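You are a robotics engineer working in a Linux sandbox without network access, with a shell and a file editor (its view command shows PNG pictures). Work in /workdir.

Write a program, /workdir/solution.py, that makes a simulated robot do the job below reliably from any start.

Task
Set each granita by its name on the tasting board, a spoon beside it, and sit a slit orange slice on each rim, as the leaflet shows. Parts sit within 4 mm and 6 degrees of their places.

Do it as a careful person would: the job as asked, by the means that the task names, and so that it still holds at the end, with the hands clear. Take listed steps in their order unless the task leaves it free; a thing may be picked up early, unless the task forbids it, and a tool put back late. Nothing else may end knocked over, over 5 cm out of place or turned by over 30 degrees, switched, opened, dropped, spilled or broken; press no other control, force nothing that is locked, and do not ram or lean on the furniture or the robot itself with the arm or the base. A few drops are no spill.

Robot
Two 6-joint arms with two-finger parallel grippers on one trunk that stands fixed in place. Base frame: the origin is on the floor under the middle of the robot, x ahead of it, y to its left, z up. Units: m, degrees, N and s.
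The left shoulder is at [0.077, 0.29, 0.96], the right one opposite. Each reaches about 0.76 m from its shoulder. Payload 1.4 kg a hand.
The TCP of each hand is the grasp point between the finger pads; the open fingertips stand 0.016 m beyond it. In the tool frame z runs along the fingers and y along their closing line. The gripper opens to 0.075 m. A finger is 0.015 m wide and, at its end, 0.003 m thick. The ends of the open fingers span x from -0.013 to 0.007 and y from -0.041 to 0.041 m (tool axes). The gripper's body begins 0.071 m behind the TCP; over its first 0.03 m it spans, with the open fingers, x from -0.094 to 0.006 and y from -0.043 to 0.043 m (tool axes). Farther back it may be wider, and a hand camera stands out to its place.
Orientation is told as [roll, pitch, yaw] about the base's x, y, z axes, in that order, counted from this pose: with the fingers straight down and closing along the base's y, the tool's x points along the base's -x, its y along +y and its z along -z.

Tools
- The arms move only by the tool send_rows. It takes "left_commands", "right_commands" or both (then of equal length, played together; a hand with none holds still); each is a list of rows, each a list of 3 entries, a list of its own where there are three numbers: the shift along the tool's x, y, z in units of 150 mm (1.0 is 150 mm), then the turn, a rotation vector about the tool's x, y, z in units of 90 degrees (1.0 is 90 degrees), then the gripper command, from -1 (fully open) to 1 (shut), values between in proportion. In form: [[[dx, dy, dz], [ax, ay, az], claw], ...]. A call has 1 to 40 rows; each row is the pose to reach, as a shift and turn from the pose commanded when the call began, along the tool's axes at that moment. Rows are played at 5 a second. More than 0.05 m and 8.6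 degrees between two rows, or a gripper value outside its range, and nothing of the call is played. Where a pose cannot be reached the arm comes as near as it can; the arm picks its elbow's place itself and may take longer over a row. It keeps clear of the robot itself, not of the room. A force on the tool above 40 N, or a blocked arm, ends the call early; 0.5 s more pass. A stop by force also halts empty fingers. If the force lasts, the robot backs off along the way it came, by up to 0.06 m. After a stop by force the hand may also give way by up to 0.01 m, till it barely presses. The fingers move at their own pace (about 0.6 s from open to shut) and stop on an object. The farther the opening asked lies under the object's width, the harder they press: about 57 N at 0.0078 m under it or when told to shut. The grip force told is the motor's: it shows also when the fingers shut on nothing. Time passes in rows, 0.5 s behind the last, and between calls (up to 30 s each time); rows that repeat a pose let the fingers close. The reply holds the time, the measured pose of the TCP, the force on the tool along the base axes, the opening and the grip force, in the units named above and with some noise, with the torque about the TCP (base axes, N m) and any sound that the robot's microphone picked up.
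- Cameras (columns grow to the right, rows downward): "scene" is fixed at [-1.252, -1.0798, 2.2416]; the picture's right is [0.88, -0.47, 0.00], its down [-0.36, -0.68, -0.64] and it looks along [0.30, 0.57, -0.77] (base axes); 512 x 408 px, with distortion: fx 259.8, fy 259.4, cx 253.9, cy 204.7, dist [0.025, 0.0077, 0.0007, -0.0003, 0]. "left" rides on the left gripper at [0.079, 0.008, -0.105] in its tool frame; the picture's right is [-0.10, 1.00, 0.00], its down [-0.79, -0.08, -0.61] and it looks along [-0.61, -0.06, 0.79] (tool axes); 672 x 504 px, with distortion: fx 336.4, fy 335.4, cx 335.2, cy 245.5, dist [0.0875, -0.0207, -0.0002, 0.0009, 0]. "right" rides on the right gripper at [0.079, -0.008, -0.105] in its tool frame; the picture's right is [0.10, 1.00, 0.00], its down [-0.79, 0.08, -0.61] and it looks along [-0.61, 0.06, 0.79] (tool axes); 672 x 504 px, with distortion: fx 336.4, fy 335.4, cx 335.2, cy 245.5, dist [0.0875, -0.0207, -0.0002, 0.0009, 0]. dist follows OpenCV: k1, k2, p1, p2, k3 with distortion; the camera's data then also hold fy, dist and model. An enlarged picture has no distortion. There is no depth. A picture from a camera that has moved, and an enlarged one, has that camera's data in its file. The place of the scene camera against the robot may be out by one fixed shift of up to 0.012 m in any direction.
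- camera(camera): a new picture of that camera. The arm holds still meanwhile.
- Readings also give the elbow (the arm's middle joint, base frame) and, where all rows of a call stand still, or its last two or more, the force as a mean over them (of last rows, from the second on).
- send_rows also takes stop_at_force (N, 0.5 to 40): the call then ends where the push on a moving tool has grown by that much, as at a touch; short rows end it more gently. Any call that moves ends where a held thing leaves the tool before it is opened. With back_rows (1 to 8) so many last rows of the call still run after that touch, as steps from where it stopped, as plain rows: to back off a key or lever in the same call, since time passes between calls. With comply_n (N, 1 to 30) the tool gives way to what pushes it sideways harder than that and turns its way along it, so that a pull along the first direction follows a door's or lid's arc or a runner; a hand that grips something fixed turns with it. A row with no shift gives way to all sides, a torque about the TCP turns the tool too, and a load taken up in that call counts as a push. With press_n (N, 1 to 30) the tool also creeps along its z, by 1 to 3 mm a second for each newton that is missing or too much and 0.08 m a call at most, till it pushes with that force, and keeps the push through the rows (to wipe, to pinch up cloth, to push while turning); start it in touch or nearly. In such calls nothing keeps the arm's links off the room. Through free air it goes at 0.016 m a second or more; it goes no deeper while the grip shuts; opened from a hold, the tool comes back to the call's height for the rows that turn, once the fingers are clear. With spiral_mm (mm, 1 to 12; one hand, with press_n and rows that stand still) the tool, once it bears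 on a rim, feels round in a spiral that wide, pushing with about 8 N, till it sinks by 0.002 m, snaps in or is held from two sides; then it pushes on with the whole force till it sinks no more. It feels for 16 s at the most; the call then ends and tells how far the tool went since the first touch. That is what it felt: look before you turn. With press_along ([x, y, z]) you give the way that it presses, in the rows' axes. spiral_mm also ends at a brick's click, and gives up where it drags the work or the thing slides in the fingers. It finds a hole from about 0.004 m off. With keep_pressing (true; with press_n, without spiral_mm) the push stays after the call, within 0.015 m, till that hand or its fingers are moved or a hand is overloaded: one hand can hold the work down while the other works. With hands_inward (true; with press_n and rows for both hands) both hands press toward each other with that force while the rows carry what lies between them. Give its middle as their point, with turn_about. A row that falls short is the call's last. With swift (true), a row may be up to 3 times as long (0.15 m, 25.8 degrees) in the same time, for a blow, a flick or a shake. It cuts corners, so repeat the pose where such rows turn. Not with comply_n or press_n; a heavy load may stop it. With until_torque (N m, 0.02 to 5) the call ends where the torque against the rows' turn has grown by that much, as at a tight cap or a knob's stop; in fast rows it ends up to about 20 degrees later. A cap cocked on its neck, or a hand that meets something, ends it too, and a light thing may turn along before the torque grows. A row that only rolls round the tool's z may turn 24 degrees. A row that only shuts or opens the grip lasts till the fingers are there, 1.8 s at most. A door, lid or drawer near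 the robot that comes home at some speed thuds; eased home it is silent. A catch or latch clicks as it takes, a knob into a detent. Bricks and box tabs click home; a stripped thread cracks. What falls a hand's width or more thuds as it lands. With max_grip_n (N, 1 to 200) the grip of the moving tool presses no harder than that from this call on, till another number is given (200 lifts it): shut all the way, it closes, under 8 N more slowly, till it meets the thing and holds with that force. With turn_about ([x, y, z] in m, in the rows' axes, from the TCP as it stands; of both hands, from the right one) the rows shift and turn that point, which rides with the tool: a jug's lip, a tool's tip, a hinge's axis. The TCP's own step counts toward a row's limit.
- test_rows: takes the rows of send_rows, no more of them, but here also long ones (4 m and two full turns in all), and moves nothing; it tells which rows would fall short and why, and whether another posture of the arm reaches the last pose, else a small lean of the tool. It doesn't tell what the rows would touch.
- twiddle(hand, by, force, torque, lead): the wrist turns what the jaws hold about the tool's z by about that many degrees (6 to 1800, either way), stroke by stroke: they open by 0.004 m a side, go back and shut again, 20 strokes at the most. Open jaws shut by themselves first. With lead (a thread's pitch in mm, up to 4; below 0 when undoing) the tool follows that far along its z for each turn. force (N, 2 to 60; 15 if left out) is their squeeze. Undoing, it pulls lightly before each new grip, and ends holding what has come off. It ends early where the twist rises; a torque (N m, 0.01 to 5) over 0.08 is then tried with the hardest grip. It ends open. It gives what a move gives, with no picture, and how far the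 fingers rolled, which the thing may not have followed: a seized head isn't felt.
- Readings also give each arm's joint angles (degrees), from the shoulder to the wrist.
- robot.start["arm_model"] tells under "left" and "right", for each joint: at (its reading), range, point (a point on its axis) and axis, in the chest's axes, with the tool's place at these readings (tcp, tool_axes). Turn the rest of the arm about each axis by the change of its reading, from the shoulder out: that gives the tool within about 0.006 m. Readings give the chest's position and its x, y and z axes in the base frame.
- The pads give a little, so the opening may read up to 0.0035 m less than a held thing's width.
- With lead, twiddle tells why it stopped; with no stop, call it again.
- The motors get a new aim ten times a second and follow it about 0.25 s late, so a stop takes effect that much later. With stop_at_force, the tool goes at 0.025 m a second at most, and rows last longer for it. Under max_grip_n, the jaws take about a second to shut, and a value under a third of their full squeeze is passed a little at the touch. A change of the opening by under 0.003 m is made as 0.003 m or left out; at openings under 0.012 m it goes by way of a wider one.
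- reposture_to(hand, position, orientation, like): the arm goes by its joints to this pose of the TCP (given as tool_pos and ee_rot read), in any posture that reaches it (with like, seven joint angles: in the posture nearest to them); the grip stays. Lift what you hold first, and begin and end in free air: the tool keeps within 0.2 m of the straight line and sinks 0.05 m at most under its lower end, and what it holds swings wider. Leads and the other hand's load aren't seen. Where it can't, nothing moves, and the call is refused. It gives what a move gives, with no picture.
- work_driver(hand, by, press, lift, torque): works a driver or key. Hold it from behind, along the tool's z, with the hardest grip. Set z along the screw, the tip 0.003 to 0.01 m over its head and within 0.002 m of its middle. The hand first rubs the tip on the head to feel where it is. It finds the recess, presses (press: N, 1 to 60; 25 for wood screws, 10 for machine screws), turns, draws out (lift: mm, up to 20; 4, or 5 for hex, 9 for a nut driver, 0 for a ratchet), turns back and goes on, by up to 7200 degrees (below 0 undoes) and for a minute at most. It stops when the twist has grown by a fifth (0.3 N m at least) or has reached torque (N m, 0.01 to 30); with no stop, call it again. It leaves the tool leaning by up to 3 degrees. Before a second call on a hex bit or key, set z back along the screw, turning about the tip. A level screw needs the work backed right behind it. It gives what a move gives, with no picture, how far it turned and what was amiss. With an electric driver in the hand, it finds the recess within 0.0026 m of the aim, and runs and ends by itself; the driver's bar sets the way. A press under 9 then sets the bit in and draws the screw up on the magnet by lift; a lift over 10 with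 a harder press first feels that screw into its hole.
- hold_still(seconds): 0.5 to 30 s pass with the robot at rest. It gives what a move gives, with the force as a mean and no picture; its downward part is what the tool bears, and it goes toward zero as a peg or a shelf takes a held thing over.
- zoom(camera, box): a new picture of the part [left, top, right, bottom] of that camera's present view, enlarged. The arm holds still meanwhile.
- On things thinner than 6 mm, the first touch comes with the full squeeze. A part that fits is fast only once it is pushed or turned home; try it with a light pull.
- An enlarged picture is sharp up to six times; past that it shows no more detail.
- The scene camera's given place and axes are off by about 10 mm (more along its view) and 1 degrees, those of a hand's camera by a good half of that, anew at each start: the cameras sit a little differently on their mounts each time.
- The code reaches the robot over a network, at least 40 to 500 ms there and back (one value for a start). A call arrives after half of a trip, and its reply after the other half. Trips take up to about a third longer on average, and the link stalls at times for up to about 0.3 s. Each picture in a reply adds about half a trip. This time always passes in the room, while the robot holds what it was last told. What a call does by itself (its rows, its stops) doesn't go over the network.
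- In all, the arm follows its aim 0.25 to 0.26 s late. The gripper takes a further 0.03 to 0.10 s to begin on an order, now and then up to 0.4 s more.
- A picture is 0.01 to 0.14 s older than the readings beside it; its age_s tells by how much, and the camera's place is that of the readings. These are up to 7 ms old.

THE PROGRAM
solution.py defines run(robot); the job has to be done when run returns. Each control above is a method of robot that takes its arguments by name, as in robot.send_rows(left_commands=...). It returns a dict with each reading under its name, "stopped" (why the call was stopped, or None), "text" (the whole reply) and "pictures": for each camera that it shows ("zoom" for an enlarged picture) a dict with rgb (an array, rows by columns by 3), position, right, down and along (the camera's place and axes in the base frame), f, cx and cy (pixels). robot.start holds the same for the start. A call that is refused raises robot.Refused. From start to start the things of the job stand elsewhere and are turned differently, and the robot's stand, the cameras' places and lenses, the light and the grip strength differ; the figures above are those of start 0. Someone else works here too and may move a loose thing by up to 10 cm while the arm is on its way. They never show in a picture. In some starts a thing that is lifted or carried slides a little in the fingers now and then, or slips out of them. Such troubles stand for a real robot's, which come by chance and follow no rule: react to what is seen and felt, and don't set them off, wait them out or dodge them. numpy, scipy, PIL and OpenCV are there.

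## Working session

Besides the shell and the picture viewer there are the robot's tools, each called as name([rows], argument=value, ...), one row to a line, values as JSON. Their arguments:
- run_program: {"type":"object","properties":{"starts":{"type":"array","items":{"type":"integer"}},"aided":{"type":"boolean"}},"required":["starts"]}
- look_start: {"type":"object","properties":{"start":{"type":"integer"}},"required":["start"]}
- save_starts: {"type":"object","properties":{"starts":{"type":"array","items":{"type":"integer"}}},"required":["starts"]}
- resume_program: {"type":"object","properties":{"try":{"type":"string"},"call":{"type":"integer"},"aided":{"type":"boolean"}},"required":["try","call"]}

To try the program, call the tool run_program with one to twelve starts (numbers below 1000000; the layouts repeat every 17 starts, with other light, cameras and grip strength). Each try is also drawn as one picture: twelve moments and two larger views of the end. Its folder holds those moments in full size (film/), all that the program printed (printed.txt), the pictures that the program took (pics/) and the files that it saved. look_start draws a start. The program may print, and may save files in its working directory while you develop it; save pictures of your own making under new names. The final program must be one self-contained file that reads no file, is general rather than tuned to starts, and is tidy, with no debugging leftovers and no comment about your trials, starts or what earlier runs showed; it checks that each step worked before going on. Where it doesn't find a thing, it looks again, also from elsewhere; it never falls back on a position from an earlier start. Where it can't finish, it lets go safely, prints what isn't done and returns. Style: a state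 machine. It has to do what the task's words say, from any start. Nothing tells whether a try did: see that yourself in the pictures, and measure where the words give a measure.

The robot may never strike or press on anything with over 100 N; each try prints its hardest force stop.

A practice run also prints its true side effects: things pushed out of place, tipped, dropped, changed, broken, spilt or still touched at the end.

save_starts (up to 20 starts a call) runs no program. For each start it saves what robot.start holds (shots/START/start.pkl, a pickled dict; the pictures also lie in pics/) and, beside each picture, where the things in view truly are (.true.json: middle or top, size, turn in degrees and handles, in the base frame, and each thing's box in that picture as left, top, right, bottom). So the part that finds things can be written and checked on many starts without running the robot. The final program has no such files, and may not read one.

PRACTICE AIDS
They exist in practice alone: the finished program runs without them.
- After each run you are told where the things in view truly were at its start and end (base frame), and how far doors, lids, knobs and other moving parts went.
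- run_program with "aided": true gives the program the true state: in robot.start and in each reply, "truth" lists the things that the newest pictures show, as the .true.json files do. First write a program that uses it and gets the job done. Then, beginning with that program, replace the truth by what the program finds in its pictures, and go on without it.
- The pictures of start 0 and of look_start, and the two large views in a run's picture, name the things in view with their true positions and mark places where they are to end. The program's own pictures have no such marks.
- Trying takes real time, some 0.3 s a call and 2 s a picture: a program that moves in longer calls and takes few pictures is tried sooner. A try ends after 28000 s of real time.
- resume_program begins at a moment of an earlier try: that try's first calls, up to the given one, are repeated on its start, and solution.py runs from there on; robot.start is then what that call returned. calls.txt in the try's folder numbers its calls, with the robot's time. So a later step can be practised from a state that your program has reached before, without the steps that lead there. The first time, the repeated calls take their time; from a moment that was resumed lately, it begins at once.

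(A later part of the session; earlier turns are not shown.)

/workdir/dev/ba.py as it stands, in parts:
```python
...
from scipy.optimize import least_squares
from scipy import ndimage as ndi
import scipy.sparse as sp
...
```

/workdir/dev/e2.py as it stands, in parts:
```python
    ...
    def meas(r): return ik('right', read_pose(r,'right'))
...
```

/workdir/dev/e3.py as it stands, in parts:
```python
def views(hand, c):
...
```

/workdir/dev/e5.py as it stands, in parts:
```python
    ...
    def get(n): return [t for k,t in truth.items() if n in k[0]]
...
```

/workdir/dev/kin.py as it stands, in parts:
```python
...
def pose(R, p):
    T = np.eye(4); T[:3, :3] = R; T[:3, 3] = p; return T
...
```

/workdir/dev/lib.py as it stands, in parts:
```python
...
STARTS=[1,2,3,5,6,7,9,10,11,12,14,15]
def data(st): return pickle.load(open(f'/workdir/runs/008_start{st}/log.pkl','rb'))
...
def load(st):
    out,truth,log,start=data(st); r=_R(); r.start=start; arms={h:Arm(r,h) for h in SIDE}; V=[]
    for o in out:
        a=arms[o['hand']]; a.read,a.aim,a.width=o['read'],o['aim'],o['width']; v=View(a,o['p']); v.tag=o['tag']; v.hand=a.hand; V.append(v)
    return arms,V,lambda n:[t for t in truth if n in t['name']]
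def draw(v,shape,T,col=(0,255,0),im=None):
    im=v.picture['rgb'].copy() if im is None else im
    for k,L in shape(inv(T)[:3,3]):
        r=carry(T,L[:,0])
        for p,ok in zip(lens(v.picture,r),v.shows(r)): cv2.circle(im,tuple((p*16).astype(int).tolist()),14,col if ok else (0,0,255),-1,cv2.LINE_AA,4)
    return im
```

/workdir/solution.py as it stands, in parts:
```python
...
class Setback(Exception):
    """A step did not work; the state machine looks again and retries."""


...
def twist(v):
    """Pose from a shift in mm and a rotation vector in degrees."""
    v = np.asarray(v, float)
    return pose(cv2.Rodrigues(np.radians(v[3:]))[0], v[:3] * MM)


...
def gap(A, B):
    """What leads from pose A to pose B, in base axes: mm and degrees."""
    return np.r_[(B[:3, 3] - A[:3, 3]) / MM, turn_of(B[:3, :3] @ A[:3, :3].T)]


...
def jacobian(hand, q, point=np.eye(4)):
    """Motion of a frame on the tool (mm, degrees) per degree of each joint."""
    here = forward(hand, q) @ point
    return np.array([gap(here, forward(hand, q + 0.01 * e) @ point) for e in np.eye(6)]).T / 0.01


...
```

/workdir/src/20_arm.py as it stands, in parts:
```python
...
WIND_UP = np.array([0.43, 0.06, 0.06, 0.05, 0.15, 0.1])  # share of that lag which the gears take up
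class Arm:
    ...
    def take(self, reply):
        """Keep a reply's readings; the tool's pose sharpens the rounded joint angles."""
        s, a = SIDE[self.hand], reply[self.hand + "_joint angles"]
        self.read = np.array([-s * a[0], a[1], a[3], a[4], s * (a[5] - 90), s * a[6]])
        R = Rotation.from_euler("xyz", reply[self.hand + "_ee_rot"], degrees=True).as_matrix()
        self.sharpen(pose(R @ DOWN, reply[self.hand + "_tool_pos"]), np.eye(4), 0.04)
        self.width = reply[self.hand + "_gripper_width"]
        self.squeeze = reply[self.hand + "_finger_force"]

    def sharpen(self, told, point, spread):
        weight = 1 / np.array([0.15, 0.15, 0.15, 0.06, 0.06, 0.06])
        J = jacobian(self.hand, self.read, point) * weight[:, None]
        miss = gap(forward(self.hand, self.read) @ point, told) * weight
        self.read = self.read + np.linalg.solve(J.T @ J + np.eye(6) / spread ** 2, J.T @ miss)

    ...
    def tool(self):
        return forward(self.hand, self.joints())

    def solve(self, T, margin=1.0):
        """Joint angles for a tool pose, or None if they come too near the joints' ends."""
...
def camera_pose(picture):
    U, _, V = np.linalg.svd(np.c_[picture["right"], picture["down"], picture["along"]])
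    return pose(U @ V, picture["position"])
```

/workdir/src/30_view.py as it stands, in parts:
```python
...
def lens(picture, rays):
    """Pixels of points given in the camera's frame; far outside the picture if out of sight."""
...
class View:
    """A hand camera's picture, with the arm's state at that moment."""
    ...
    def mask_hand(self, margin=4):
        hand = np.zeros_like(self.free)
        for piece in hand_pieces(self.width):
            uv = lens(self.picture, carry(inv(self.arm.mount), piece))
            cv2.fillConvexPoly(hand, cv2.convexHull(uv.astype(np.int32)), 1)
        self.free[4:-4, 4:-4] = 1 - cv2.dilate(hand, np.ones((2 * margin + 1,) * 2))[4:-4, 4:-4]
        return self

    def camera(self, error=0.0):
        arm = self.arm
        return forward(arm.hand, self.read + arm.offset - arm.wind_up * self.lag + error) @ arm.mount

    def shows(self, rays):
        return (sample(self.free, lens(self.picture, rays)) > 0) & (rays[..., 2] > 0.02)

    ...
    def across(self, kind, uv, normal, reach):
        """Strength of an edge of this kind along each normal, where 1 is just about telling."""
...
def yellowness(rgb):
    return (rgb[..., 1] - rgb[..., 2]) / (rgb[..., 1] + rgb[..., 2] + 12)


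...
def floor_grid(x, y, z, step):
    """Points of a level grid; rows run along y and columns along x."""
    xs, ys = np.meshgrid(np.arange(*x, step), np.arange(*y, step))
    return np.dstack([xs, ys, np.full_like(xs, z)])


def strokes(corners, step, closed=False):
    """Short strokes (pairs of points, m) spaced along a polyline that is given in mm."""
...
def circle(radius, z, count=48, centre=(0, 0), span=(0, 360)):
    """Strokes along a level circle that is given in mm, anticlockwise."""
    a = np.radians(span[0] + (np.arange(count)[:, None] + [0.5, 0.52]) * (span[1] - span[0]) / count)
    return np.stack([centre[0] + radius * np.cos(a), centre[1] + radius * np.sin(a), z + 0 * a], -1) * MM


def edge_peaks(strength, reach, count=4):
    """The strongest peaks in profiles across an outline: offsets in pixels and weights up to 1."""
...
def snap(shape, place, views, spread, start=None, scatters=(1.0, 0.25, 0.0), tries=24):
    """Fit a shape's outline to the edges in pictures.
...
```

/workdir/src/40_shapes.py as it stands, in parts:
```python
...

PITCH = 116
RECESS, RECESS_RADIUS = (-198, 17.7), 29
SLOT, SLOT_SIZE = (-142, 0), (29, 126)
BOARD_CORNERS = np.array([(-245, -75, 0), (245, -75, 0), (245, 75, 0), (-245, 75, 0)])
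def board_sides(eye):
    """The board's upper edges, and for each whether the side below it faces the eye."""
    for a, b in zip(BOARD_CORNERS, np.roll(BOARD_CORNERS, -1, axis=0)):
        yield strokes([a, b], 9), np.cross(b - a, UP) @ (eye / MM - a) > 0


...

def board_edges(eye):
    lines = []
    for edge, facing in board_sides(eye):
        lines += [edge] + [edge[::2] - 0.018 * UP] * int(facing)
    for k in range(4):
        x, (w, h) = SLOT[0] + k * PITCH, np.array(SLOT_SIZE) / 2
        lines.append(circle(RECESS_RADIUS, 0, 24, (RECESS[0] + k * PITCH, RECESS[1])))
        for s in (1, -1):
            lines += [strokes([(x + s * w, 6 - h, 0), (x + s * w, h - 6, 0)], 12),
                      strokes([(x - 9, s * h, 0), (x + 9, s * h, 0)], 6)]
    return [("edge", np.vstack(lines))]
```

View /workdir/m.png

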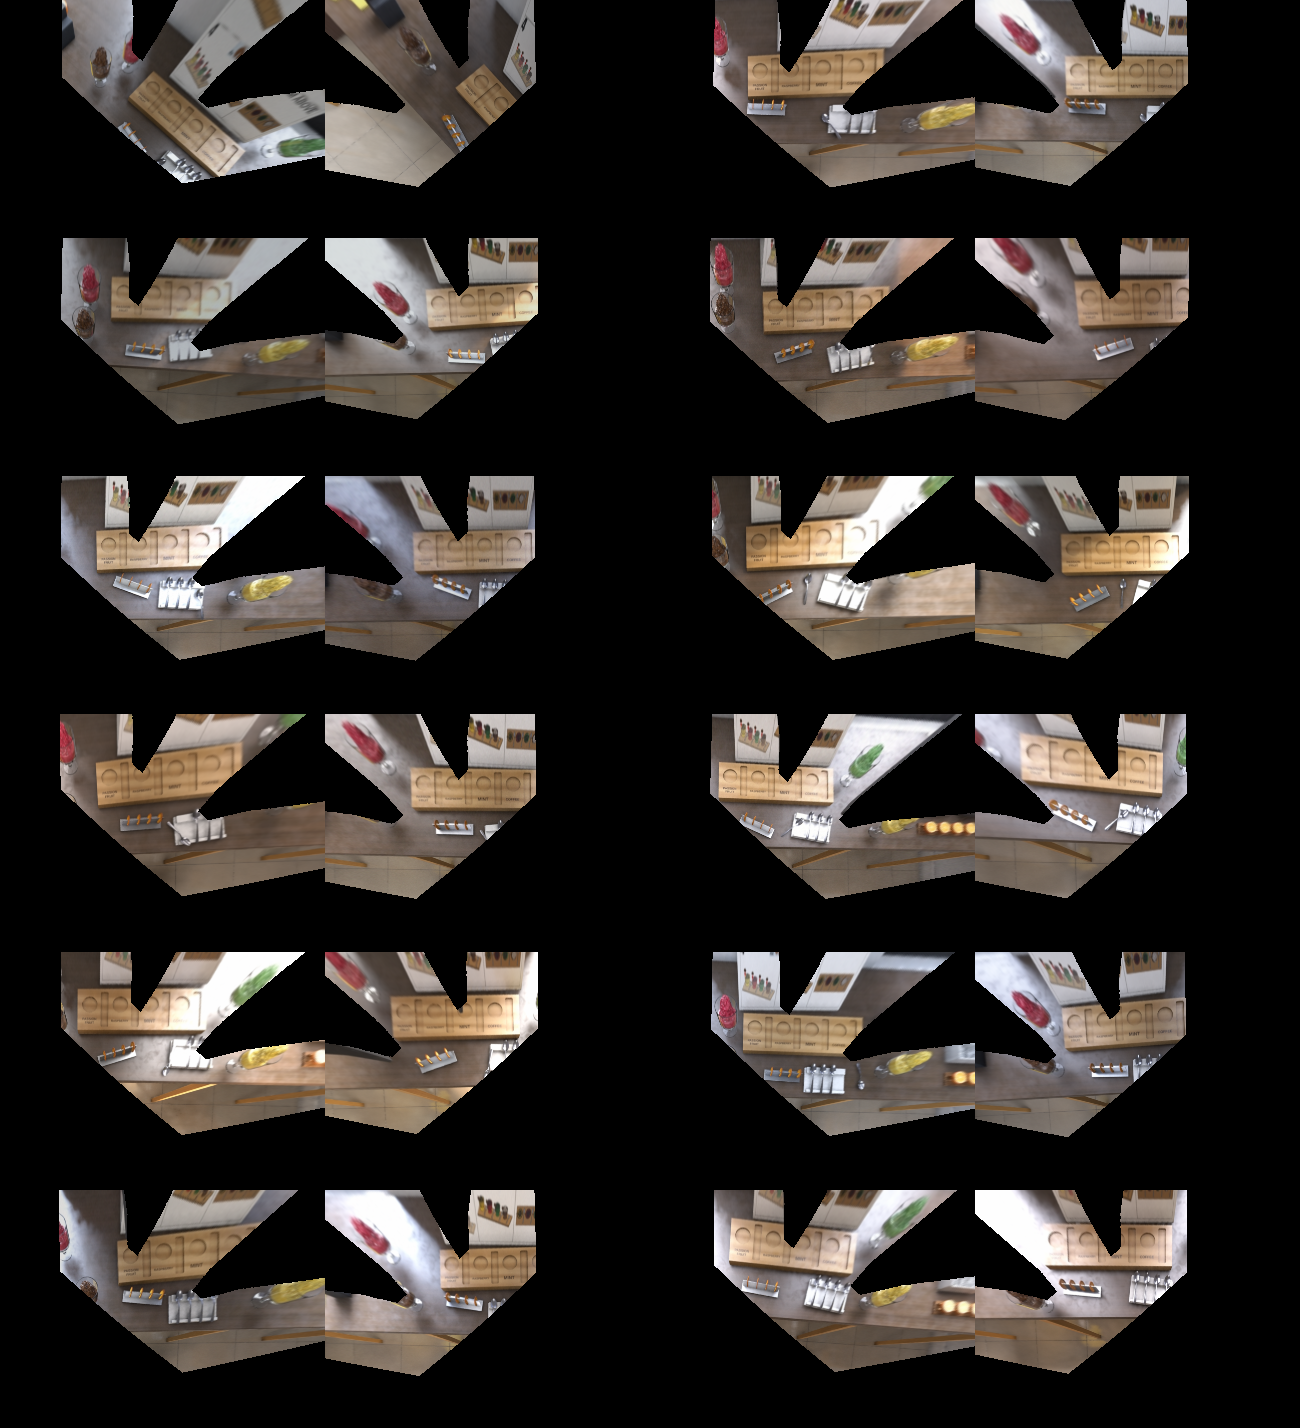

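```bash
cd /workdir && cp src/10_kin.py dev/kin_old.py && cat > src/10_kin.py <<'E'
import collections
import itertools

import cv2
import numpy as np
from scipy import ndimage
from scipy.spatial.transform import Rotation

MM = 0.001
UP = np.array([0.0, 0.0, 1.0])


class Setback(Exception):
    """A step did not work; the state machine looks again and retries."""


# ---------------------------------------------------------------- frames (one or an array of them)

def unit(v):
    v = np.asarray(v, float)
    return v / np.maximum(np.linalg.norm(v, axis=-1, keepdims=True), 1e-12)


def shift(x, y, z):
    T = np.zeros(np.broadcast(x, y, z).shape + (4, 4)) + np.eye(4)
    T[..., 0, 3], T[..., 1, 3], T[..., 2, 3] = x, y, z
    return T


def spin(i, j, degrees):
    a = np.radians(degrees)
    T = np.zeros(a.shape + (4, 4)) + np.eye(4)
    T[..., i, i] = T[..., j, j] = np.cos(a)
    T[..., j, i], T[..., i, j] = np.sin(a), -np.sin(a)
    return T


def rx(degrees):
    return spin(1, 2, degrees)


def ry(degrees):
    return spin(2, 0, degrees)


def rz(degrees):
    return spin(0, 1, degrees)


def move(v):
    return shift(*np.moveaxis(np.asarray(v, float), -1, 0))


def inv(T):
    return np.linalg.inv(T)


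def carry(T, points):
    """Points of a frame in its parent's axes; an array of frames carries a list of points each."""
    if T.ndim == 2:
        return np.asarray(points, float) @ T[:3, :3].T + T[:3, 3]
    return np.asarray(points, float) @ np.swapaxes(T[..., :3, :3], -1, -2) + T[..., None, :3, 3]


def twist(v):
    """Pose from a shift in mm and a rotation vector in degrees."""
    T = np.eye(4)
    T[:3, :3], T[:3, 3] = cv2.Rodrigues(np.radians(np.asarray(v[3:6], float)))[0], np.asarray(v[:3]) * MM
    return T


def turn_of(T):
    return Rotation.from_matrix(T[..., :3, :3]).as_rotvec(degrees=True)


def gap(A, B):
    """What leads from pose A to pose B, in base axes: mm and degrees."""
    return np.concatenate([(B[..., :3, 3] - A[..., :3, 3]) / MM, turn_of(B @ inv(A))], axis=-1)


def nudge(T, v):
    """A pose shifted, and turned about its own origin, in base axes; the reverse of gap."""
    return move(T[:3, 3]) @ twist(v) @ move(-T[:3, 3]) @ T


def bearing(v):
    return np.degrees(np.arctan2(v[..., 1], v[..., 0]))


def wrap(a):
    return (a + 180) % 360 - 180


def combinations(*ranges):
    return [axis.ravel().astype(float) for axis in np.meshgrid(*ranges, indexing="ij")]


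# ---------------------------------------------------------------- kinematics

SIDE = {"left": 1.0, "right": -1.0}
DOWN = np.diag([-1.0, 1.0, -1.0, 1.0])
JOINT_LOW = np.array([-140, -88, 15, -88, -88, -118.0])
JOINT_HIGH = np.array([140, 118, 175, 88, 88, 118.0])
UPPER_ARM, FOREARM, WRIST = 0.264, np.array([0.245, 0, 0.06]), 0.074
HAND = np.array([0.044, 0, 0.1663])


def shoulder(hand):
    return np.array([0.06, 0.3 * SIDE[hand], 0.96])


def links(hand, q):
    """Frames at the elbow, the forearm's end, the wrist and the tool."""
    q = np.moveaxis(np.asarray(q, float), -1, 0)
    elbow = move(shoulder(hand)) @ rz(q[0]) @ shift(0.02, 0, 0) @ ry(q[1]) @ shift(0, 0, UPPER_ARM)
    end = elbow @ ry(q[2] - 90) @ shift(*FOREARM)
    wrist = end @ ry(q[3] - 90) @ shift(0, 0, -WRIST)
    return elbow, end, wrist, wrist @ rx(q[4]) @ rz(q[5]) @ DOWN @ shift(*HAND)


def forward(hand, q):
    return links(hand, q)[3]


def inverse(hand, T):
    """Elbow-up joint angles for tool poses; beyond its length the arm comes out straight."""
    w = T[..., :3, 3] - T[..., :3, :3] @ HAND - shoulder(hand)
    swing = bearing(w)
    M = rz(-swing) @ T @ DOWN
    pitch = np.arctan2(M[..., 0, 2], M[..., 2, 2])
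    out = np.hypot(w[..., 0], w[..., 1]) - 0.02 + WRIST * np.sin(pitch)
    high = w[..., 2] + WRIST * np.cos(pitch)
    fore = np.linalg.norm(FOREARM)
    bend = np.arccos(np.clip((out ** 2 + high ** 2 - UPPER_ARM ** 2 - fore ** 2) / (2 * UPPER_ARM * fore), -1, 1))
    lift = np.arctan2(out, high) - np.arctan2(fore * np.sin(bend), UPPER_ARM + fore * np.cos(bend))
    elbow = bend + np.arctan2(FOREARM[2], FOREARM[0])
    return wrap(np.degrees(np.stack([
        np.radians(swing), lift, elbow, pitch + np.pi - lift - elbow,
        np.arcsin(np.clip(-M[..., 1, 2], -1, 1)), np.arctan2(M[..., 1, 0], M[..., 1, 1])], axis=-1)))


def jacobian(hand, q, point):
    """Motion of a frame on the tool (mm, degrees) per degree of each joint."""
    return gap(forward(hand, q) @ point, forward(hand, q + 0.01 * np.eye(6)) @ point).T / 0.01
E
python3 - <<'E'
s=open('/workdir/src/20_arm.py').read()
s=s.replace('''        R = Rotation.from_euler("xyz", reply[self.hand + "_ee_rot"], degrees=True).as_matrix()
        self.sharpen(pose(R @ DOWN, reply[self.hand + "_tool_pos"]), np.eye(4), 0.04)
''','''        roll, pitch, yaw = reply[self.hand + "_ee_rot"]
        self.sharpen(move(reply[self.hand + "_tool_pos"]) @ rz(yaw) @ ry(pitch) @ rx(roll) @ DOWN, np.eye(4), 0.04)
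''')
s=s.replace('''    return pose(U @ V, picture["position"])''','''    T = move(picture["position"])
    T[:3, :3] = U @ V
    return T''')
open('/workdir/src/20_arm.py','w').write(s)
E
cat > src/50_calib.py <<'E'


# ---------------------------------------------------------------- finding the board, and calibrating on it

def spot_board(views, step=0.006):
    """Rough pose of the board: the board-sized patch that is most wood-coloured against its surround."""
    grid = floor_grid((-0.1, 1.05), (-0.9, 0.9), BOARD_TOP, step)
    tint, seen = 0.0, 0.0
    for view in views:
        rgb, shown = view.at(grid)
        wood = np.interp(yellowness(rgb), [0.05, 0.25, 0.38, 0.45], [0, 1, 1, 0]) * (rgb[..., 0] > 1.1 * rgb[..., 1])
        tint, seen = tint + wood * shown, seen + shown
    tint = np.where(seen > 0, tint / np.maximum(seen, 1), 0.3).astype(np.float32)
    window = floor_grid((-50 * step, 50.5 * step), (-50 * step, 50.5 * step), 0, step)
    options = []
    for yaw in range(-160, -19, 4):
        beyond = (np.abs(carry(rz(-yaw), window)) - BOARD_CORNERS[2] * MM)[..., :2].max(axis=2)
        inside, round_it = beyond < 0, (beyond > 0.01) & (beyond < 0.045)
        score = cv2.filter2D(tint, -1, inside / inside.sum() - round_it / round_it.sum())
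        options.append((score.max(), move(grid.reshape(-1, 3)[score.argmax()]) @ rz(yaw)))
    return max(options, key=lambda option: option[0])


def fit_mount(arm, views):
    """Place the camera on the hand by the fingers' outline, which all its pictures share."""
    tones = [np.sqrt(view.rgb.mean(axis=2) + 5) for view in views]
    common = View(arm, views[0].picture)
    common.slope = np.median([np.dstack([cv2.Sobel(t, -1, 1, 0), cv2.Sobel(t, -1, 0, 1)]) / 8 for t in tones], axis=0)
    told = arm.told_mounts[0]
    fit = snap(open_fingers, lambda x, view: inv(told @ twist(x)), [common], [5, 5, 8, 0.6, 0.6, 0.6],
               scatters=(1.3, 0.7, 0.2, 0), tries=40)
    arm.mount = told @ twist(fit.x)
    for view in views:
        view.mask_hand()
    return fit


JITTER = np.array([0.07, 0.05, 0.05, 0.08, 0.12, 0.1])   # degrees by which the joints stray from the model


def calibrate(arms, views, board):
    """Estimate both arms' reading errors and the board's pose, taking in one picture after another."""
    spread = np.r_[np.tile([0.8, 0.8, 0.8, 3, 3, 3.5, 0.12, 0.06, 0.15, 0.15, 0.15], 2), 25, 25, 4]
    x, mounts = np.zeros(len(spread)), [arm.mount for arm in arms]

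    def apply(x):
        for arm, mount, own in zip(arms, mounts, (x[:11], x[11:22])):
            arm.offset, arm.mount = own[:6], twist([0, 0, 0, *own[8:]]) @ mount
            arm.wind_up = WIND_UP + [own[6], 0, 0, 0, own[7], 0]
        return board @ twist([x[22], x[23], 0, 0, 0, x[24]])

    def place(change, view):
        moved = apply(x + change[6:])
        return inv(view.camera(change[:6])) @ moved

    matched = []
    for first in (True, False):
        covariance = np.diag(spread ** 2)
        order, matched = matched + [view for view in views if view not in matched], []
        for view in order:
            root = linalg.block_diag(np.diag(JITTER), np.linalg.cholesky(covariance))
            fits = [snap(board_edges, place, [view], root, scatters=(0.6, 0.2, 0) if first else (0.03, 0))]
            if first:
                rough = snap(board_outline, place, [view], root, scatters=(1, 0.5))
                fits.append(snap(board_edges, place, [view], root, rough.x, (0.06, 0.02, 0)))
            fit = max(fits, key=lambda fit: fit.match)
            view.fit = fit
            if fit.match > 0.6 and fit.seen > 0.25:
                x, covariance = x + fit.x[6:], fit.covariance[6:, 6:]
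                matched.append(view)
    return apply(x), matched
E
sed -i 's/from scipy import ndimage/from scipy import linalg, ndimage/' src/10_kin.py
cat > dev/cal.py <<'E'
exec(open('dev/lib.py').read())
res={}
for st in map(int,sys.argv[1:]):
    t0=time.time(); arms,V,get=load(st)
    sc,B=spot_board([v.mask_hand(14) for v in V if v.tag=='survey'])
    t=get('board')[0]; T=move(t['centre'][:2]+[.768])@rz(t['yaw'])
    C=[v for v in V if v.tag=='whole']+[v for v in V if v.tag=='cal']+[V[1]]+[v for v in V if v.tag=='survey'][3:]
    m=[fit_mount(a,[v for v in V if v.hand==h and v.tag in('survey','whole','cal')]).match for h,a in arms.items()]
    B2,M=calibrate(list(arms.values()),C,B)
    print(st,round(sc,2),gap(T,B)[[0,1,5]],gap(T,B2)[[0,1,5]],arms['left'].offset,arms['right'].offset,'%.0fs'%(time.time()-t0)); print('    ',' '.join('%.2f/%.1f'%(v.fit.match,v.fit.seen) for v in C),flush=True)
    pickle.dump(({h:(a.offset,a.wind_up,a.mount) for h,a in arms.items()},B2),open(f'dev/c{st}.pkl','wb'))
E
python3 dev/cal.py 1 2 3 5 6 7 > a.txt & python3 dev/cal.py 9 10 11 12 14 15 > b.txt; wait; cat a.txt b.txt
```

```text
1 0.26 [37. 61. -6.] [ 3.74 -3.73 -0.34] [-1.41 -0.48 -0.34 -1.91  1.35 -0.66] [ 0.6  -0.04 -0.82  0.8  -1.62  2.68] 3s
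     0.86/1.0 0.91/1.0 0.38/0.6 0.47/0.5 0.35/0.6 0.29/0.8 0.38/0.7 0.19/0.8 0.91/0.5 0.91/1.0 0.92/0.7 0.79/0.9 0.78/0.8 0.84/0.8 0.79/1.0 0.42/0.4
2 0.37 [  9. -13.   1.] [-7.75  2.31  0.08] [-0.01 -0.79  1.28  2.03  0.64 -0.15] [-0.12 -1.44  1.42  1.42  0.95  0.08] 3s
     0.91/1.0 0.90/1.0 0.92/0.7 0.88/0.4 0.43/0.8 0.18/0.9 0.79/0.7 0.33/0.7 0.92/0.4 0.92/0.7 0.77/0.7 0.80/0.9 0.74/0.8 0.29/0.8 0.83/1.0 0.82/0.9
3 0.25 [-20.  11.  -1.] [-1.15 -1.03  0.1 ] [ 0.48 -0.17  0.06  1.81 -0.31  2.96] [ 0.27 -1.28  1.22  0.13 -1.45 -1.68] 2s
     0.80/1.0 0.86/1.0 0.85/0.7 0.89/0.4 0.81/0.9 0.30/0.9 0.73/0.7 0.86/0.4 0.81/0.5 0.87/0.7 0.28/0.9 0.78/0.7 0.36/0.8 0.59/0.9 0.78/0.9
5 0.51 [-155. 1033.    1.] [-155. 1033.    1.] [0. 0. 0. 0. 0. 0.] [0. 0. 0. 0. 0. 0.] 1s
     0.00/0.0 0.00/0.0 0.00/0.0 0.00/0.0 0.00/0.0 0.00/0.0 0.00/0.0 0.00/0.0 0.00/0.0 0.00/0.0 0.00/0.0 0.00/0.0 0.00/0.0 0.00/0.0 0.21/0.9
6 0.22 [ 1.  5. -3.] [-3.69  1.43 -0.07] [ 0.06 -0.37  0.34  1.52  0.93 -0.16] [ 0.09 -0.82  0.67  1.19 -0.05 -0.83] 3s
     0.84/1.0 0.85/1.0 0.89/0.7 0.86/0.4 0.44/0.7 0.36/0.9 0.34/0.7 0.37/0.8 0.89/0.4 0.90/0.6 0.88/0.7 0.27/0.9 0.71/0.8 0.46/0.8 0.76/1.0 0.74/0.9
7 0.4 [-7.  8. -2.] [-8.4   4.9   0.74] [ 0.16 -0.62  0.84  3.21  0.91 -0.88] [ 0.53 -1.59  1.74  0.79 -0.31 -1.28] 3s
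     0.84/1.0 0.90/1.0 0.56/0.7 0.90/0.4 0.68/0.6 0.54/0.9 0.82/0.7 0.90/0.8 0.89/0.4 0.90/0.6 0.45/0.6 0.84/0.9 0.50/0.7 0.29/0.8 0.76/1.0 0.77/0.9
9 0.38 [18.  2. -4.] [-7.53  7.1   0.29] [ 0.6   0.48 -0.2   4.5   0.75 -2.13] [ 0.98 -1.46  1.51  0.72 -0.23  1.18] 3s
     0.87/1.0 0.89/1.0 0.90/0.7 0.84/0.4 0.89/0.7 0.31/0.9 0.75/0.7 0.86/0.8 0.92/0.4 0.90/0.7 0.44/0.7 0.31/0.9 0.76/0.8 0.37/0.8 0.79/1.0 0.82/0.9
10 0.21 [-162. -911.   -2.] [-162. -911.   -2.] [0. 0. 0. 0. 0. 0.] [0. 0. 0. 0. 0. 0.] 1s
     0.00/0.0 0.00/0.0 0.00/0.0 0.00/0.0 0.00/0.0 0.00/0.0 0.00/0.0 0.00/0.0 0.00/0.0 0.00/0.0 0.00/0.0 0.00/0.0 0.00/0.0 0.00/0.0 0.37/1.0 0.00/0.0
11 0.36 [-1. 13. -2.] [-3.03 -1.3   0.26] [ 0.42 -0.6   0.61  1.38 -0.68  0.52] [-0.63 -0.23  0.12  2.24  0.59 -1.08] 3s
     0.87/1.0 0.91/1.0 0.57/0.7 0.85/0.4 0.87/0.9 0.29/0.9 0.84/0.7 0.31/0.8 0.48/0.4 0.90/0.6 0.90/0.8 0.28/0.8 0.77/0.7 0.88/0.7 0.76/1.0 0.79/1.0
12 0.53 [-172.  958.    2.] [-172.  958.    2.] [0. 0. 0. 0. 0. 0.] [0. 0. 0. 0. 0. 0.] 1s
     0.00/0.0 0.00/0.0 0.00/0.0 0.00/0.0 0.00/0.0 0.00/0.0 0.00/0.0 0.00/0.0 0.00/0.0 0.55/0.1 0.00/0.0 0.00/0.0 0.00/0.0 0.00/0.0 0.00/0.0 0.22/0.9
14 0.34 [-14.   1.  -1.] [-3.2   8.58  0.52] [ 1.16  0.99 -1.62  5.18  0.65 -1.21] [ 0.43 -1.37  1.17  0.14  1.3   2.  ] 2s
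     0.18/1.0 0.92/1.0 0.93/0.5 0.90/0.4 0.75/0.9 0.87/0.9 0.80/0.7 0.91/0.4 0.91/0.5 0.91/0.7 0.85/0.8 0.73/0.8 0.87/0.8 0.79/0.8 0.87/0.7
15 0.19 [-334.   52.   -1.] [-334.   52.   -1.] [0. 0. 0. 0. 0. 0.] [0. 0. 0. 0. 0. 0.] 1s
     0.00/0.0 0.00/0.0 0.15/0.3 0.00/0.0 0.00/0.0 0.00/0.0 0.00/0.0 0.00/0.0 0.00/0.0 0.12/0.4 0.00/0.0 0.00/0.0 0.00/0.0 0.00/0.0 0.17/0.4 0.25/0.6
```

```bash
cd /workdir && cat > t.py <<'E'
exec(open('dev/lib.py').read())
st=6
arms,V,get=load(st); out=data(st)[0]
cal,B=pickle.load(open(f'dev/c{st}.pkl','rb'))
for h,a in arms.items(): a.offset,a.wind_up,a.mount=cal[h]
ims=[]
for v,o in zip(V,out):
    if v.tag=='cal':
        v.mask_hand()
        print(v.hand,v.read,o['read']-o['before'],v.lag,v.picture['age_s'],gap(forward(v.hand,v.read)@v.arm.told_mounts[0],camera_pose(v.picture))[:3])
        ims.append(draw(v,board_edges,inv(v.camera())@B)[:300][::-1,::-1])
grid(ims[2:6]+ims[8:],2)
E
python3 t.py
```

```text
left [-35.91  61.8   28.25  73.72  14.53 -99.19] [-0.02 -0.12  0.14  0.13 -0.07  0.09] [-0.48  0.84 -0.15  0.05  1.27 -0.88] 0.112 [-0.56  0.06 -0.06]
left [-15.48  48.04  56.09  53.26 -11.71 105.06] [ 0.04 -0.04  0.07  0.03 -0.01 -0.02] [ 0.37 -2.13  0.28 -1.21 -0.79  0.85] 0.118 [0.07 0.36 0.15]
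left [-27.8   57.03  37.17  60.89  13.49  25.57] [ 0.01  0.01 -0.14 -0.1  -0.01 -0.03] [-0.31  2.21 -1.49  1.61  0.84 -0.83] 0.1 [ 0.25 -0.25  0.36]
left [-32.99  41.02  71.84  30.44   5.14   6.81] [-0.02 -0.01  0.04 -0.04  0.03 -0.01] [-0.34 -2.21  1.11 -1.76 -1.17 -0.8 ] 0.096 [-0.02 -0.28  0.3 ]
left [-41.18  30.97  88.3   29.64  34.08  42.09] [ 0.04 -0.03  0.01  0.04 -0.01 -0.01] [-0.45 -1.77  0.53 -1.27  1.18  0.97] 0.102 [ 0.13 -0.19  0.34]
left [-44.36  60.95  25.09  70.76  26.84  12.79] [ 0.03 -0.01  0.01  0.05 -0.07 -0.04] [-0.31  1.35 -0.18  0.81 -1.06 -1.04] 0.119 [ 0.08 -0.3   0.27]
right [   1.99   43.26   61.26   56.47   12.44 -106.86] [ 0.03  0.02 -0.05  0.09 -0.04 -0.05] [-0.44  1.47  1.18 -1.3   0.85 -0.94] 0.111 [ 0.07  0.06 -0.14]
right [ 24.53  37.74  73.86  47.48 -15.22  95.37] [-0.04  0.02 -0.13  0.1   0.07  0.09] [ 0.38 -2.21  1.49 -1.76 -1.15  1.04] 0.107 [ 0.23  0.06 -0.04]
right [10.79 50.56 47.03 60.03 -3.52 -9.08] [-0.01  0.02 -0.09  0.02  0.    0.  ] [-0.5   1.97 -1.49  1.34  1.05 -0.91] 0.106 [ 0.12 -0.14 -0.05]
right [15.71 27.63 93.06 22.17  6.72  8.29] [ 0.    0.02 -0.03 -0.02  0.01 -0.  ] [ 0.34 -2.11  1.13 -1.41  1.13  0.94] 0.103 [ 0.2  -0.08 -0.07]
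right [ 22.56  13.43 114.43  11.75 -21.81 -23.25] [-0.01  0.02  0.01 -0.06 -0.   -0.03] [ 0.36 -1.74  1.05 -1.42 -1.13 -0.9 ] 0.119 [ 0.16 -0.18 -0.08]
right [ 31.48  48.91  54.8   53.41 -27.7  -12.77] [-0.02 -0.02 -0.01  0.02 -0.    0.04] [ 0.44  1.2  -0.46  1.04 -0.94  0.83] 0.101 [ 0.19 -0.15 -0.  ]
```

View /workdir/m.png

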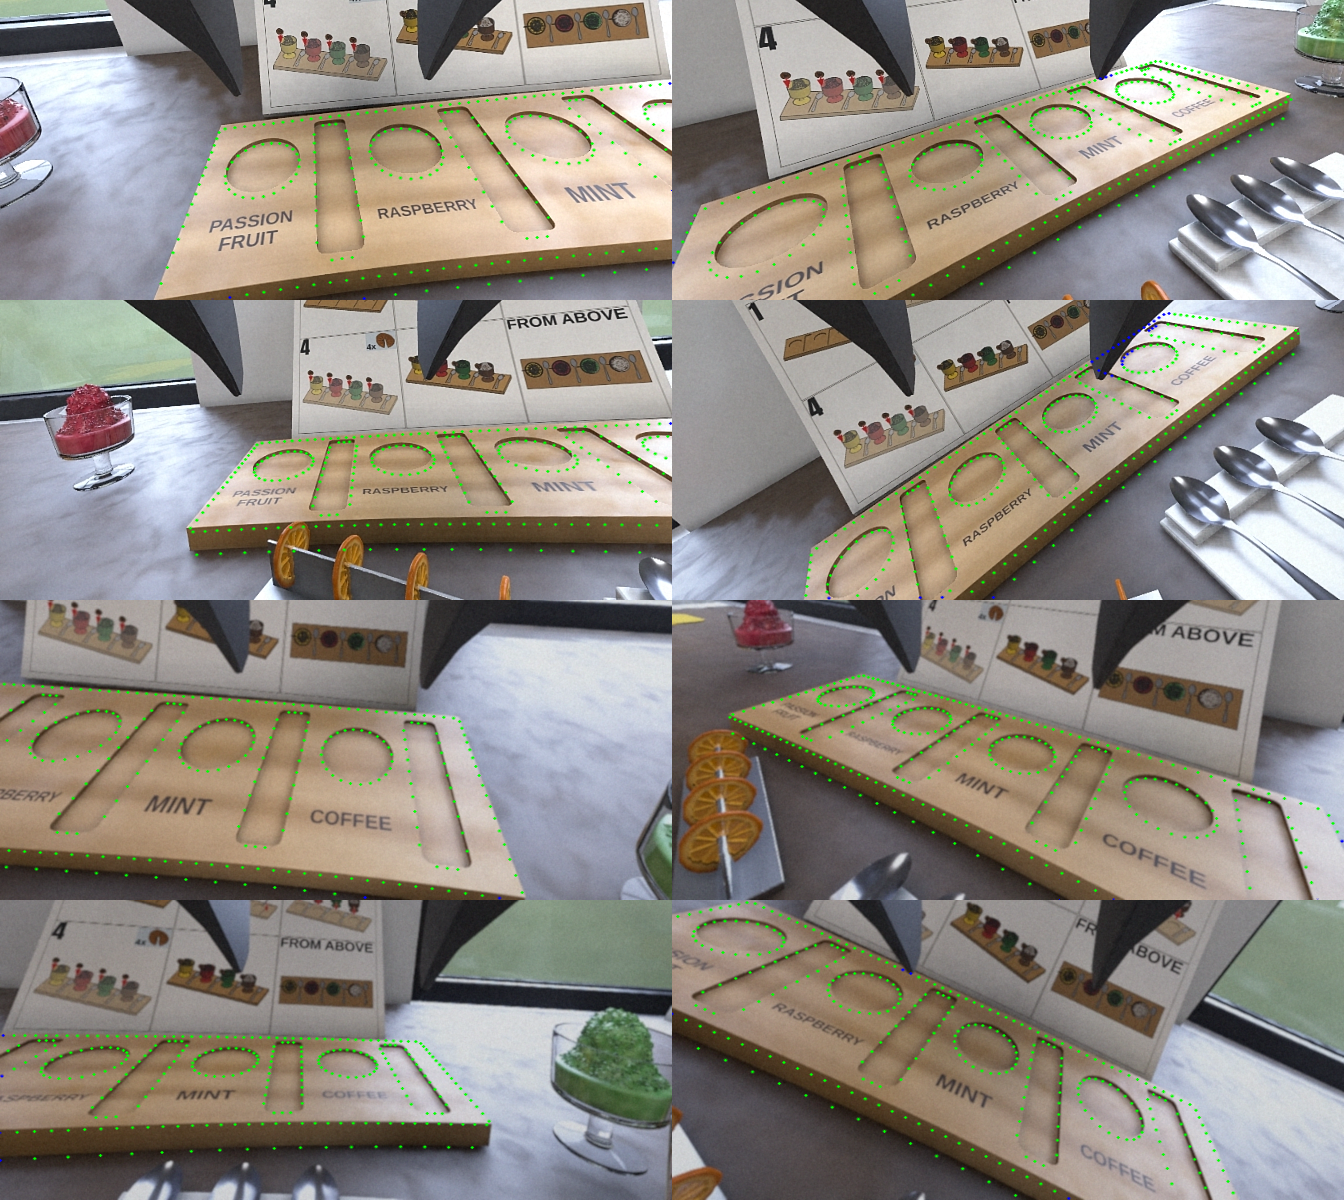

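```bash
cd /workdir && python3 - <<'E'
s=open('src/40_shapes.py').read()
s=s[:s.index('def board_edges')]+'''def hollow_rims():
    """Strokes round the recesses and slots, anticlockwise."""
    lines, (w, h) = [], np.array(SLOT_SIZE) / 2
    for k in range(4):
        x, y = SLOT[0] + k * PITCH, SLOT[1]
        lines.append(circle(RECESS_RADIUS, 0, 24, (RECESS[0] + k * PITCH, RECESS[1])))
        for s in (1, -1):
            lines += [strokes([(x + s * w, y - s * (h - 7), 0), (x + s * w, y + s * (h - 7), 0)], 12),
                      strokes([(x + s * 9, y + s * h, 0), (x - s * 9, y + s * h, 0)], 6)]
    return np.vstack(lines)


def board_edges(eye):
    rims = hollow_rims()
    inward = unit(np.cross(UP, rims[:, 1] - rims[:, 0]))
    walls = np.sum(inward * unit(eye - rims[:, 0]), axis=1) > 0.3
    lines = [rims[walls], rims[walls] - HOLLOW * MM * UP, rims[~walls][::2]]
    for edge, facing in board_sides(eye):
        lines += [edge] + [edge[::2] - 0.018 * UP] * int(facing)
    return [("edge", np.vstack(lines))]
'''
s=s.replace('PITCH = 116','PITCH, HOLLOW = 116, 4')
open('src/40_shapes.py','w').write(s)
E
cat > dev/free.py <<'E'
exec(open('dev/lib.py').read())
for st in map(int,sys.argv[1:]):
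    arms,V,get=load(st); t=get('board')[0]; B=move(t['centre'][:2]+[.768])@rz(t['yaw']); R=[]
    for h,a in arms.items(): fit_mount(a,[v for v in V if v.hand==h and v.tag in('survey','whole','cal')])
    for v in V:
        if v.tag not in('whole','cal','wide','survey'): continue
        v.mask_hand()
        place=lambda x,v:inv(v.camera(x[:6])@twist(x[6:]))@B; sp=[.8,.8,.8,3,3,3.5,4,4,4,.3,.3,.3]
        r=snap(board_outline,place,[v],sp,scatters=(1,.5))
        f=max([snap(board_edges,place,[v],sp,r.x,(.15,.05,0)),snap(board_edges,place,[v],sp,None,(.7,.2,.05,0))],key=lambda f:f.match)
        if f.match>.7 and f.seen>.3: R.append((V.index(v),place(f.x,v),f.match))
    print(st,[(i,round(float(m),2)) for i,T,m in R],flush=True)
    pickle.dump((R,{h:a.mount for h,a in arms.items()}),open(f'dev/free{st}.pkl','wb'))
E
python3 dev/free.py 1 2 3 5 6 7 > a.txt & python3 dev/free.py 9 10 11 12 14 15 > b.txt; wait; cat a.txt b.txt | awk '{print $1, (NF-1)/2}' | tr '\n' ';'; head -2 a.txt
cat > dev/geo.py <<'E'
# board geometry from free views
exec(open('dev/lib.py').read())
names=['PITCH','HOLLOWr','HOLLOWs','rx','ry','rr','sx','sy','sw','sh','L','W','H']
g0=np.array([116,4,4,-198,17.7,29,-142,0,29,126,245,75,18.])
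def model(g):
    global PITCH,RECESS,RECESS_RADIUS,SLOT,SLOT_SIZE,BOARD_CORNERS
    PITCH,RECESS,RECESS_RADIUS,SLOT,SLOT_SIZE=g[0],g[3:5],g[5],g[6:8],g[8:10]
    r=hollow_rims(); n=len(r)//4; d=np.tile(np.where(np.arange(n)<24,g[1],g[2]),4)
    e=np.vstack([e for e,f in board_sides(UP)])*[g[10]/245,g[11]/75,1]
    return r,r-d[:,None,None]*MM*UP,e,e-g[12]*MM*UP
S=[]
for st in STARTS[::2]:
    arms,V,get=load(st);R,m=pickle.load(open(f'dev/free{st}.pkl','rb'))
    for h in m: arms[h].mount=m[h]
    S+=[[V[i].mask_hand(),T] for i,T,_ in R if V[i].tag=='cal']
g=g0.copy()
for it in range(5):
    A=np.eye(len(g))*.1;A[10,10]=1e7;b=np.zeros(len(g));M=model(g);L=np.vstack(M);dL=[np.vstack(model(g+.01*e))[:,0] for e in np.eye(len(g))];rs=[]
    for s in S:
        v,T=s;eye=inv(T)[:3,3];face=lambda r:np.sum(unit(np.cross(UP,r[:,1]-r[:,0]))*unit(eye-r[:,0]),1)
        use=np.r_[(face(M[0])>.55)|(face(M[0])<0),face(M[0])>.55,np.ones(len(M[2]),bool),face(M[2])<-.3]&v.shows(carry(T,L[:,0]))
        uv=lens(v.picture,carry(T,L[use]));n=unit(uv[:,1]-uv[:,0])[:,::-1]*[-1,1]
        o,w=edge_peaks(v.across('edge',uv[:,0],n,3),np.full(len(n),2),2);k=np.abs(o).argmin(1);o=o[np.arange(len(o)),k];w=w[np.arange(len(o)),k]**2/(1+o*o)**2
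        J=np.array([np.sum((lens(v.picture,p)-uv[:,0])*n,1)/.01 for p in [carry(T,d[use]) for d in dL]+[carry(T@twist(.01*e),L[use,0]) for e in np.eye(6)]]).T
        H=J.T@(J*w[:,None])+np.eye(len(g)+6)*1e-3;c=J.T@(w*o);N=len(g);K=np.linalg.inv(H[N:,N:])
        A+=H[:N,:N]-H[:N,N:]@K@H[N:,:N];b+=c[:N]-H[:N,N:]@K@c[N:];rs.append((K,H[N:,:N],c[N:]))
    d=np.linalg.solve(A,b);g+=d
    for s,(K,H,c) in zip(S,rs): s[1]=s[1]@twist(K@(c-H@d))
    print(g)
print(names)
E
python3 dev/geo.py
```

```text
1 22;2 22;3 20;5 22;6 23;7 23;9 24;10 21;11 23;12 23;14 21;15 23;1 [(1, 0.74), (2, 0.79), (3, 0.75), (4, 0.72), (5, 0.87), (6, 0.87), (7, 0.87), (8, 0.88), (19, 0.81), (21, 0.76), (23, 0.89), (24, 0.85), (25, 0.83), (26, 0.85), (27, 0.89), (28, 0.91), (29, 0.9), (30, 0.88), (31, 0.91), (40, 0.91), (42, 0.83), (44, 0.83)]
2 [(1, 0.77), (2, 0.87), (3, 0.87), (4, 0.83), (5, 0.91), (6, 0.89), (7, 0.84), (8, 0.91), (19, 0.91), (21, 0.79), (23, 0.78), (24, 0.77), (25, 0.8), (26, 0.82), (27, 0.83), (28, 0.88), (29, 0.84), (30, 0.81), (31, 0.86), (40, 0.8), (42, 0.79), (44, 0.83)]
[ 115.9     4.04    4.   -197.83   17.8    29.04 -141.88   -0.13   29.02  126.61  245.     75.25   17.61]
[ 115.87    4.04    4.   -197.8    17.81   29.05 -141.85   -0.17   29.03  126.74  245.     75.29   17.55]
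[ 115.87    4.05    4.   -197.79   17.82   29.05 -141.85   -0.18   29.03  126.77  245.     75.3    17.53]
[ 115.87    4.05    4.   -197.79   17.82   29.05 -141.84   -0.18   29.03  126.78  245.     75.3    17.53]
[ 115.87    4.05    4.   -197.79   17.82   29.05 -141.84   -0.18   29.03  126.78  245.     75.31   17.53]
['PITCH', 'HOLLOWr', 'HOLLOWs', 'rx', 'ry', 'rr', 'sx', 'sy', 'sw', 'sh', 'L', 'W', 'H']
```

```bash
cd /workdir && sed -i 's/(-198, 17.7)/(-198, 18)/; s/(29, 126)/(29, 126.8)/' src/40_shapes.py && (python3 dev/free.py 1 2 3 5 6 7 > a.txt & python3 dev/free.py 9 10 11 12 14 15 > b.txt; wait) && cat > dev/meas.py <<'E'
exec(open('dev/lib.py').read())
D={}
for st in STARTS:
    arms,V,get=load(st);R,m=pickle.load(open(f'dev/free{st}.pkl','rb'));t=get('board')[0]; B=move(t['centre'][:2]+[.768])@rz(t['yaw']);L=[]
    for h in m: arms[h].mount=m[h]
    for i,T,_ in R:
        v=V[i].mask_hand(); f=snap(board_edges,lambda x,v:twist(x)@T,[v],[5,5,5,1,1,1],scatters=(0,0))
        if v.tag!='survey' and f.match>.75: L.append(dict(h=v.hand,tag=v.tag,read=v.read,lag=v.lag,T=twist(f.x)@T,C=f.covariance))
    D[st]=(L,m,B)
pickle.dump(D,open('dev/meas.pkl','wb'))
E
python3 dev/meas.py; cat > dev/gb.py <<'E'
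exec(open('dev/lib.py').read())
from scipy.optimize import least_squares
D=pickle.load(open('dev/meas.pkl','rb'))
def grav(h,q):
    def U(q):
        e,n,w,t=links(h,q); return 9.81*(1.2*e[...,2,3]+.9*n[...,2,3]+.4*w[...,2,3]+.7*(t@shift(-.044,0,-.1))[...,2,3])
    return -(U(q+.01*np.eye(6))-U(q))/np.radians(.01)
def run(name,sp,show=False,jit=JITTER,mean=np.zeros(24)):
    X=[];tot=0;n=0;RR=[];BB=[]
    for st,(L,m,B) in D.items():
        for d in L:
            if 'g' not in d:
                d['g']=grav(d['h'],d['read']); c=forward(d['h'],d['read'])@m[d['h']]
                d['J']=gap(np.eye(4),inv(c)@forward(d['h'],d['read']+.01*np.eye(6))@m[d['h']]).T/.01
            J=d['J']*jit; d['W']=np.linalg.inv(np.linalg.cholesky(d['C']+J@J.T))
        A={h:{k:np.array([d[k] for d in L if d['h']==h]) for k in('read','lag','g','T','W','J')} for h in SIDE}
        def res(z,raw=False):
            r=[]
            for h,x in zip(SIDE,(z[:24]*sp+mean,z[24:48]*sp+mean)):
                a=A[h];c=forward(h,a['read']+x[:6]-(WIND_UP+x[6:12])*a['lag']+x[18:24]*a['g'])@twist(x[12:18])@m[h]
                e=gap(np.eye(4),inv(c)@B@twist([z[48],z[49],z[51]*.01,0,0,z[50]*.3])@inv(a['T'])); r.append(e if raw else (a['W']@e[...,None])[...,0])
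            return np.vstack(r) if raw else np.r_[np.vstack(r).ravel(),z]
        s=least_squares(res,np.zeros(52),method='lm'); X+=[s.x[:24]*sp+mean,s.x[24:48]*sp+mean]; tot+=2*s.cost;n+=6*len(L);RR.append(res(s.x,1));BB.append(s.x[48:51])
    X=np.array(X);print(name,'chi',round(tot/n,2),'rms',np.vstack(RR).std(0),'board',np.std(BB,0));print('  mean',X.mean(0));print('  sd  ',X.std(0))
    return X
if __name__=='__main__':
  o=[.8,.8,.8,3,3,3.5]
  run('base',np.r_[o,.12,0,0,0,.06,0,6,6,6,.5,.5,.5,np.zeros(6)])
  run('wind',np.r_[o,.12,.1,.1,.1,.1,.1,6,6,6,.5,.5,.5,np.zeros(6)])
  run('grav',np.r_[o,.12,.1,.1,.1,.1,.1,6,6,6,.5,.5,.5,0,.2,.2,1,1,0])
E
time python3 dev/gb.py
```

```text
base chi 4.41 rms [1.35 2.23 0.94 0.4  0.26 0.15] board [3.37 3.87 1.63]
  mean [-0.02  0.68 -0.54  1.45 -0.03 -0.07  0.03  0.    0.    0.   -0.02  0.    1.56  0.04 -6.18  0.04 -0.04  0.    0.    0.    0.    0.    0.    0.  ]
  sd   [0.61 0.67 1.29 2.09 1.04 1.7  0.05 0.   0.   0.   0.03 0.   0.79 0.62 2.9  0.22 0.16 0.03 0.   0.   0.   0.   0.   0.  ]
wind chi 3.45 rms [1.27 2.07 0.9  0.3  0.26 0.17] board [3.46 3.55 1.53]
  mean [-0.02  0.67 -0.54  1.48 -0.01 -0.05  0.03 -0.02 -0.   -0.02 -0.03 -0.03  1.55 -0.11 -6.13  0.06 -0.07  0.    0.    0.    0.    0.    0.    0.  ]
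  sd   [0.61 0.71 1.21 2.03 1.02 1.71 0.06 0.05 0.14 0.14 0.06 0.06 0.87 1.31 2.37 0.26 0.14 0.03 0.   0.   0.   0.   0.   0.  ]
grav chi 2.9 rms [1.25 1.97 0.85 0.25 0.23 0.16] board [3.21 3.36 1.55]
  mean [-0.02  0.46 -0.06  1.55 -0.03 -0.06  0.02 -0.01 -0.01 -0.03 -0.02 -0.03  1.49 -0.08 -5.71  0.05 -0.07  0.    0.    0.01 -0.09  0.06 -0.16  0.  ]
  sd   [0.6  1.25 0.91 2.51 1.03 1.71 0.06 0.04 0.1  0.07 0.06 0.06 0.61 1.13 1.46 0.24 0.16 0.03 0.   0.05 0.33 1.73 0.38 0.  ]
real	0m5.640s
user	0m5.545s
sys	0m0.032s
```

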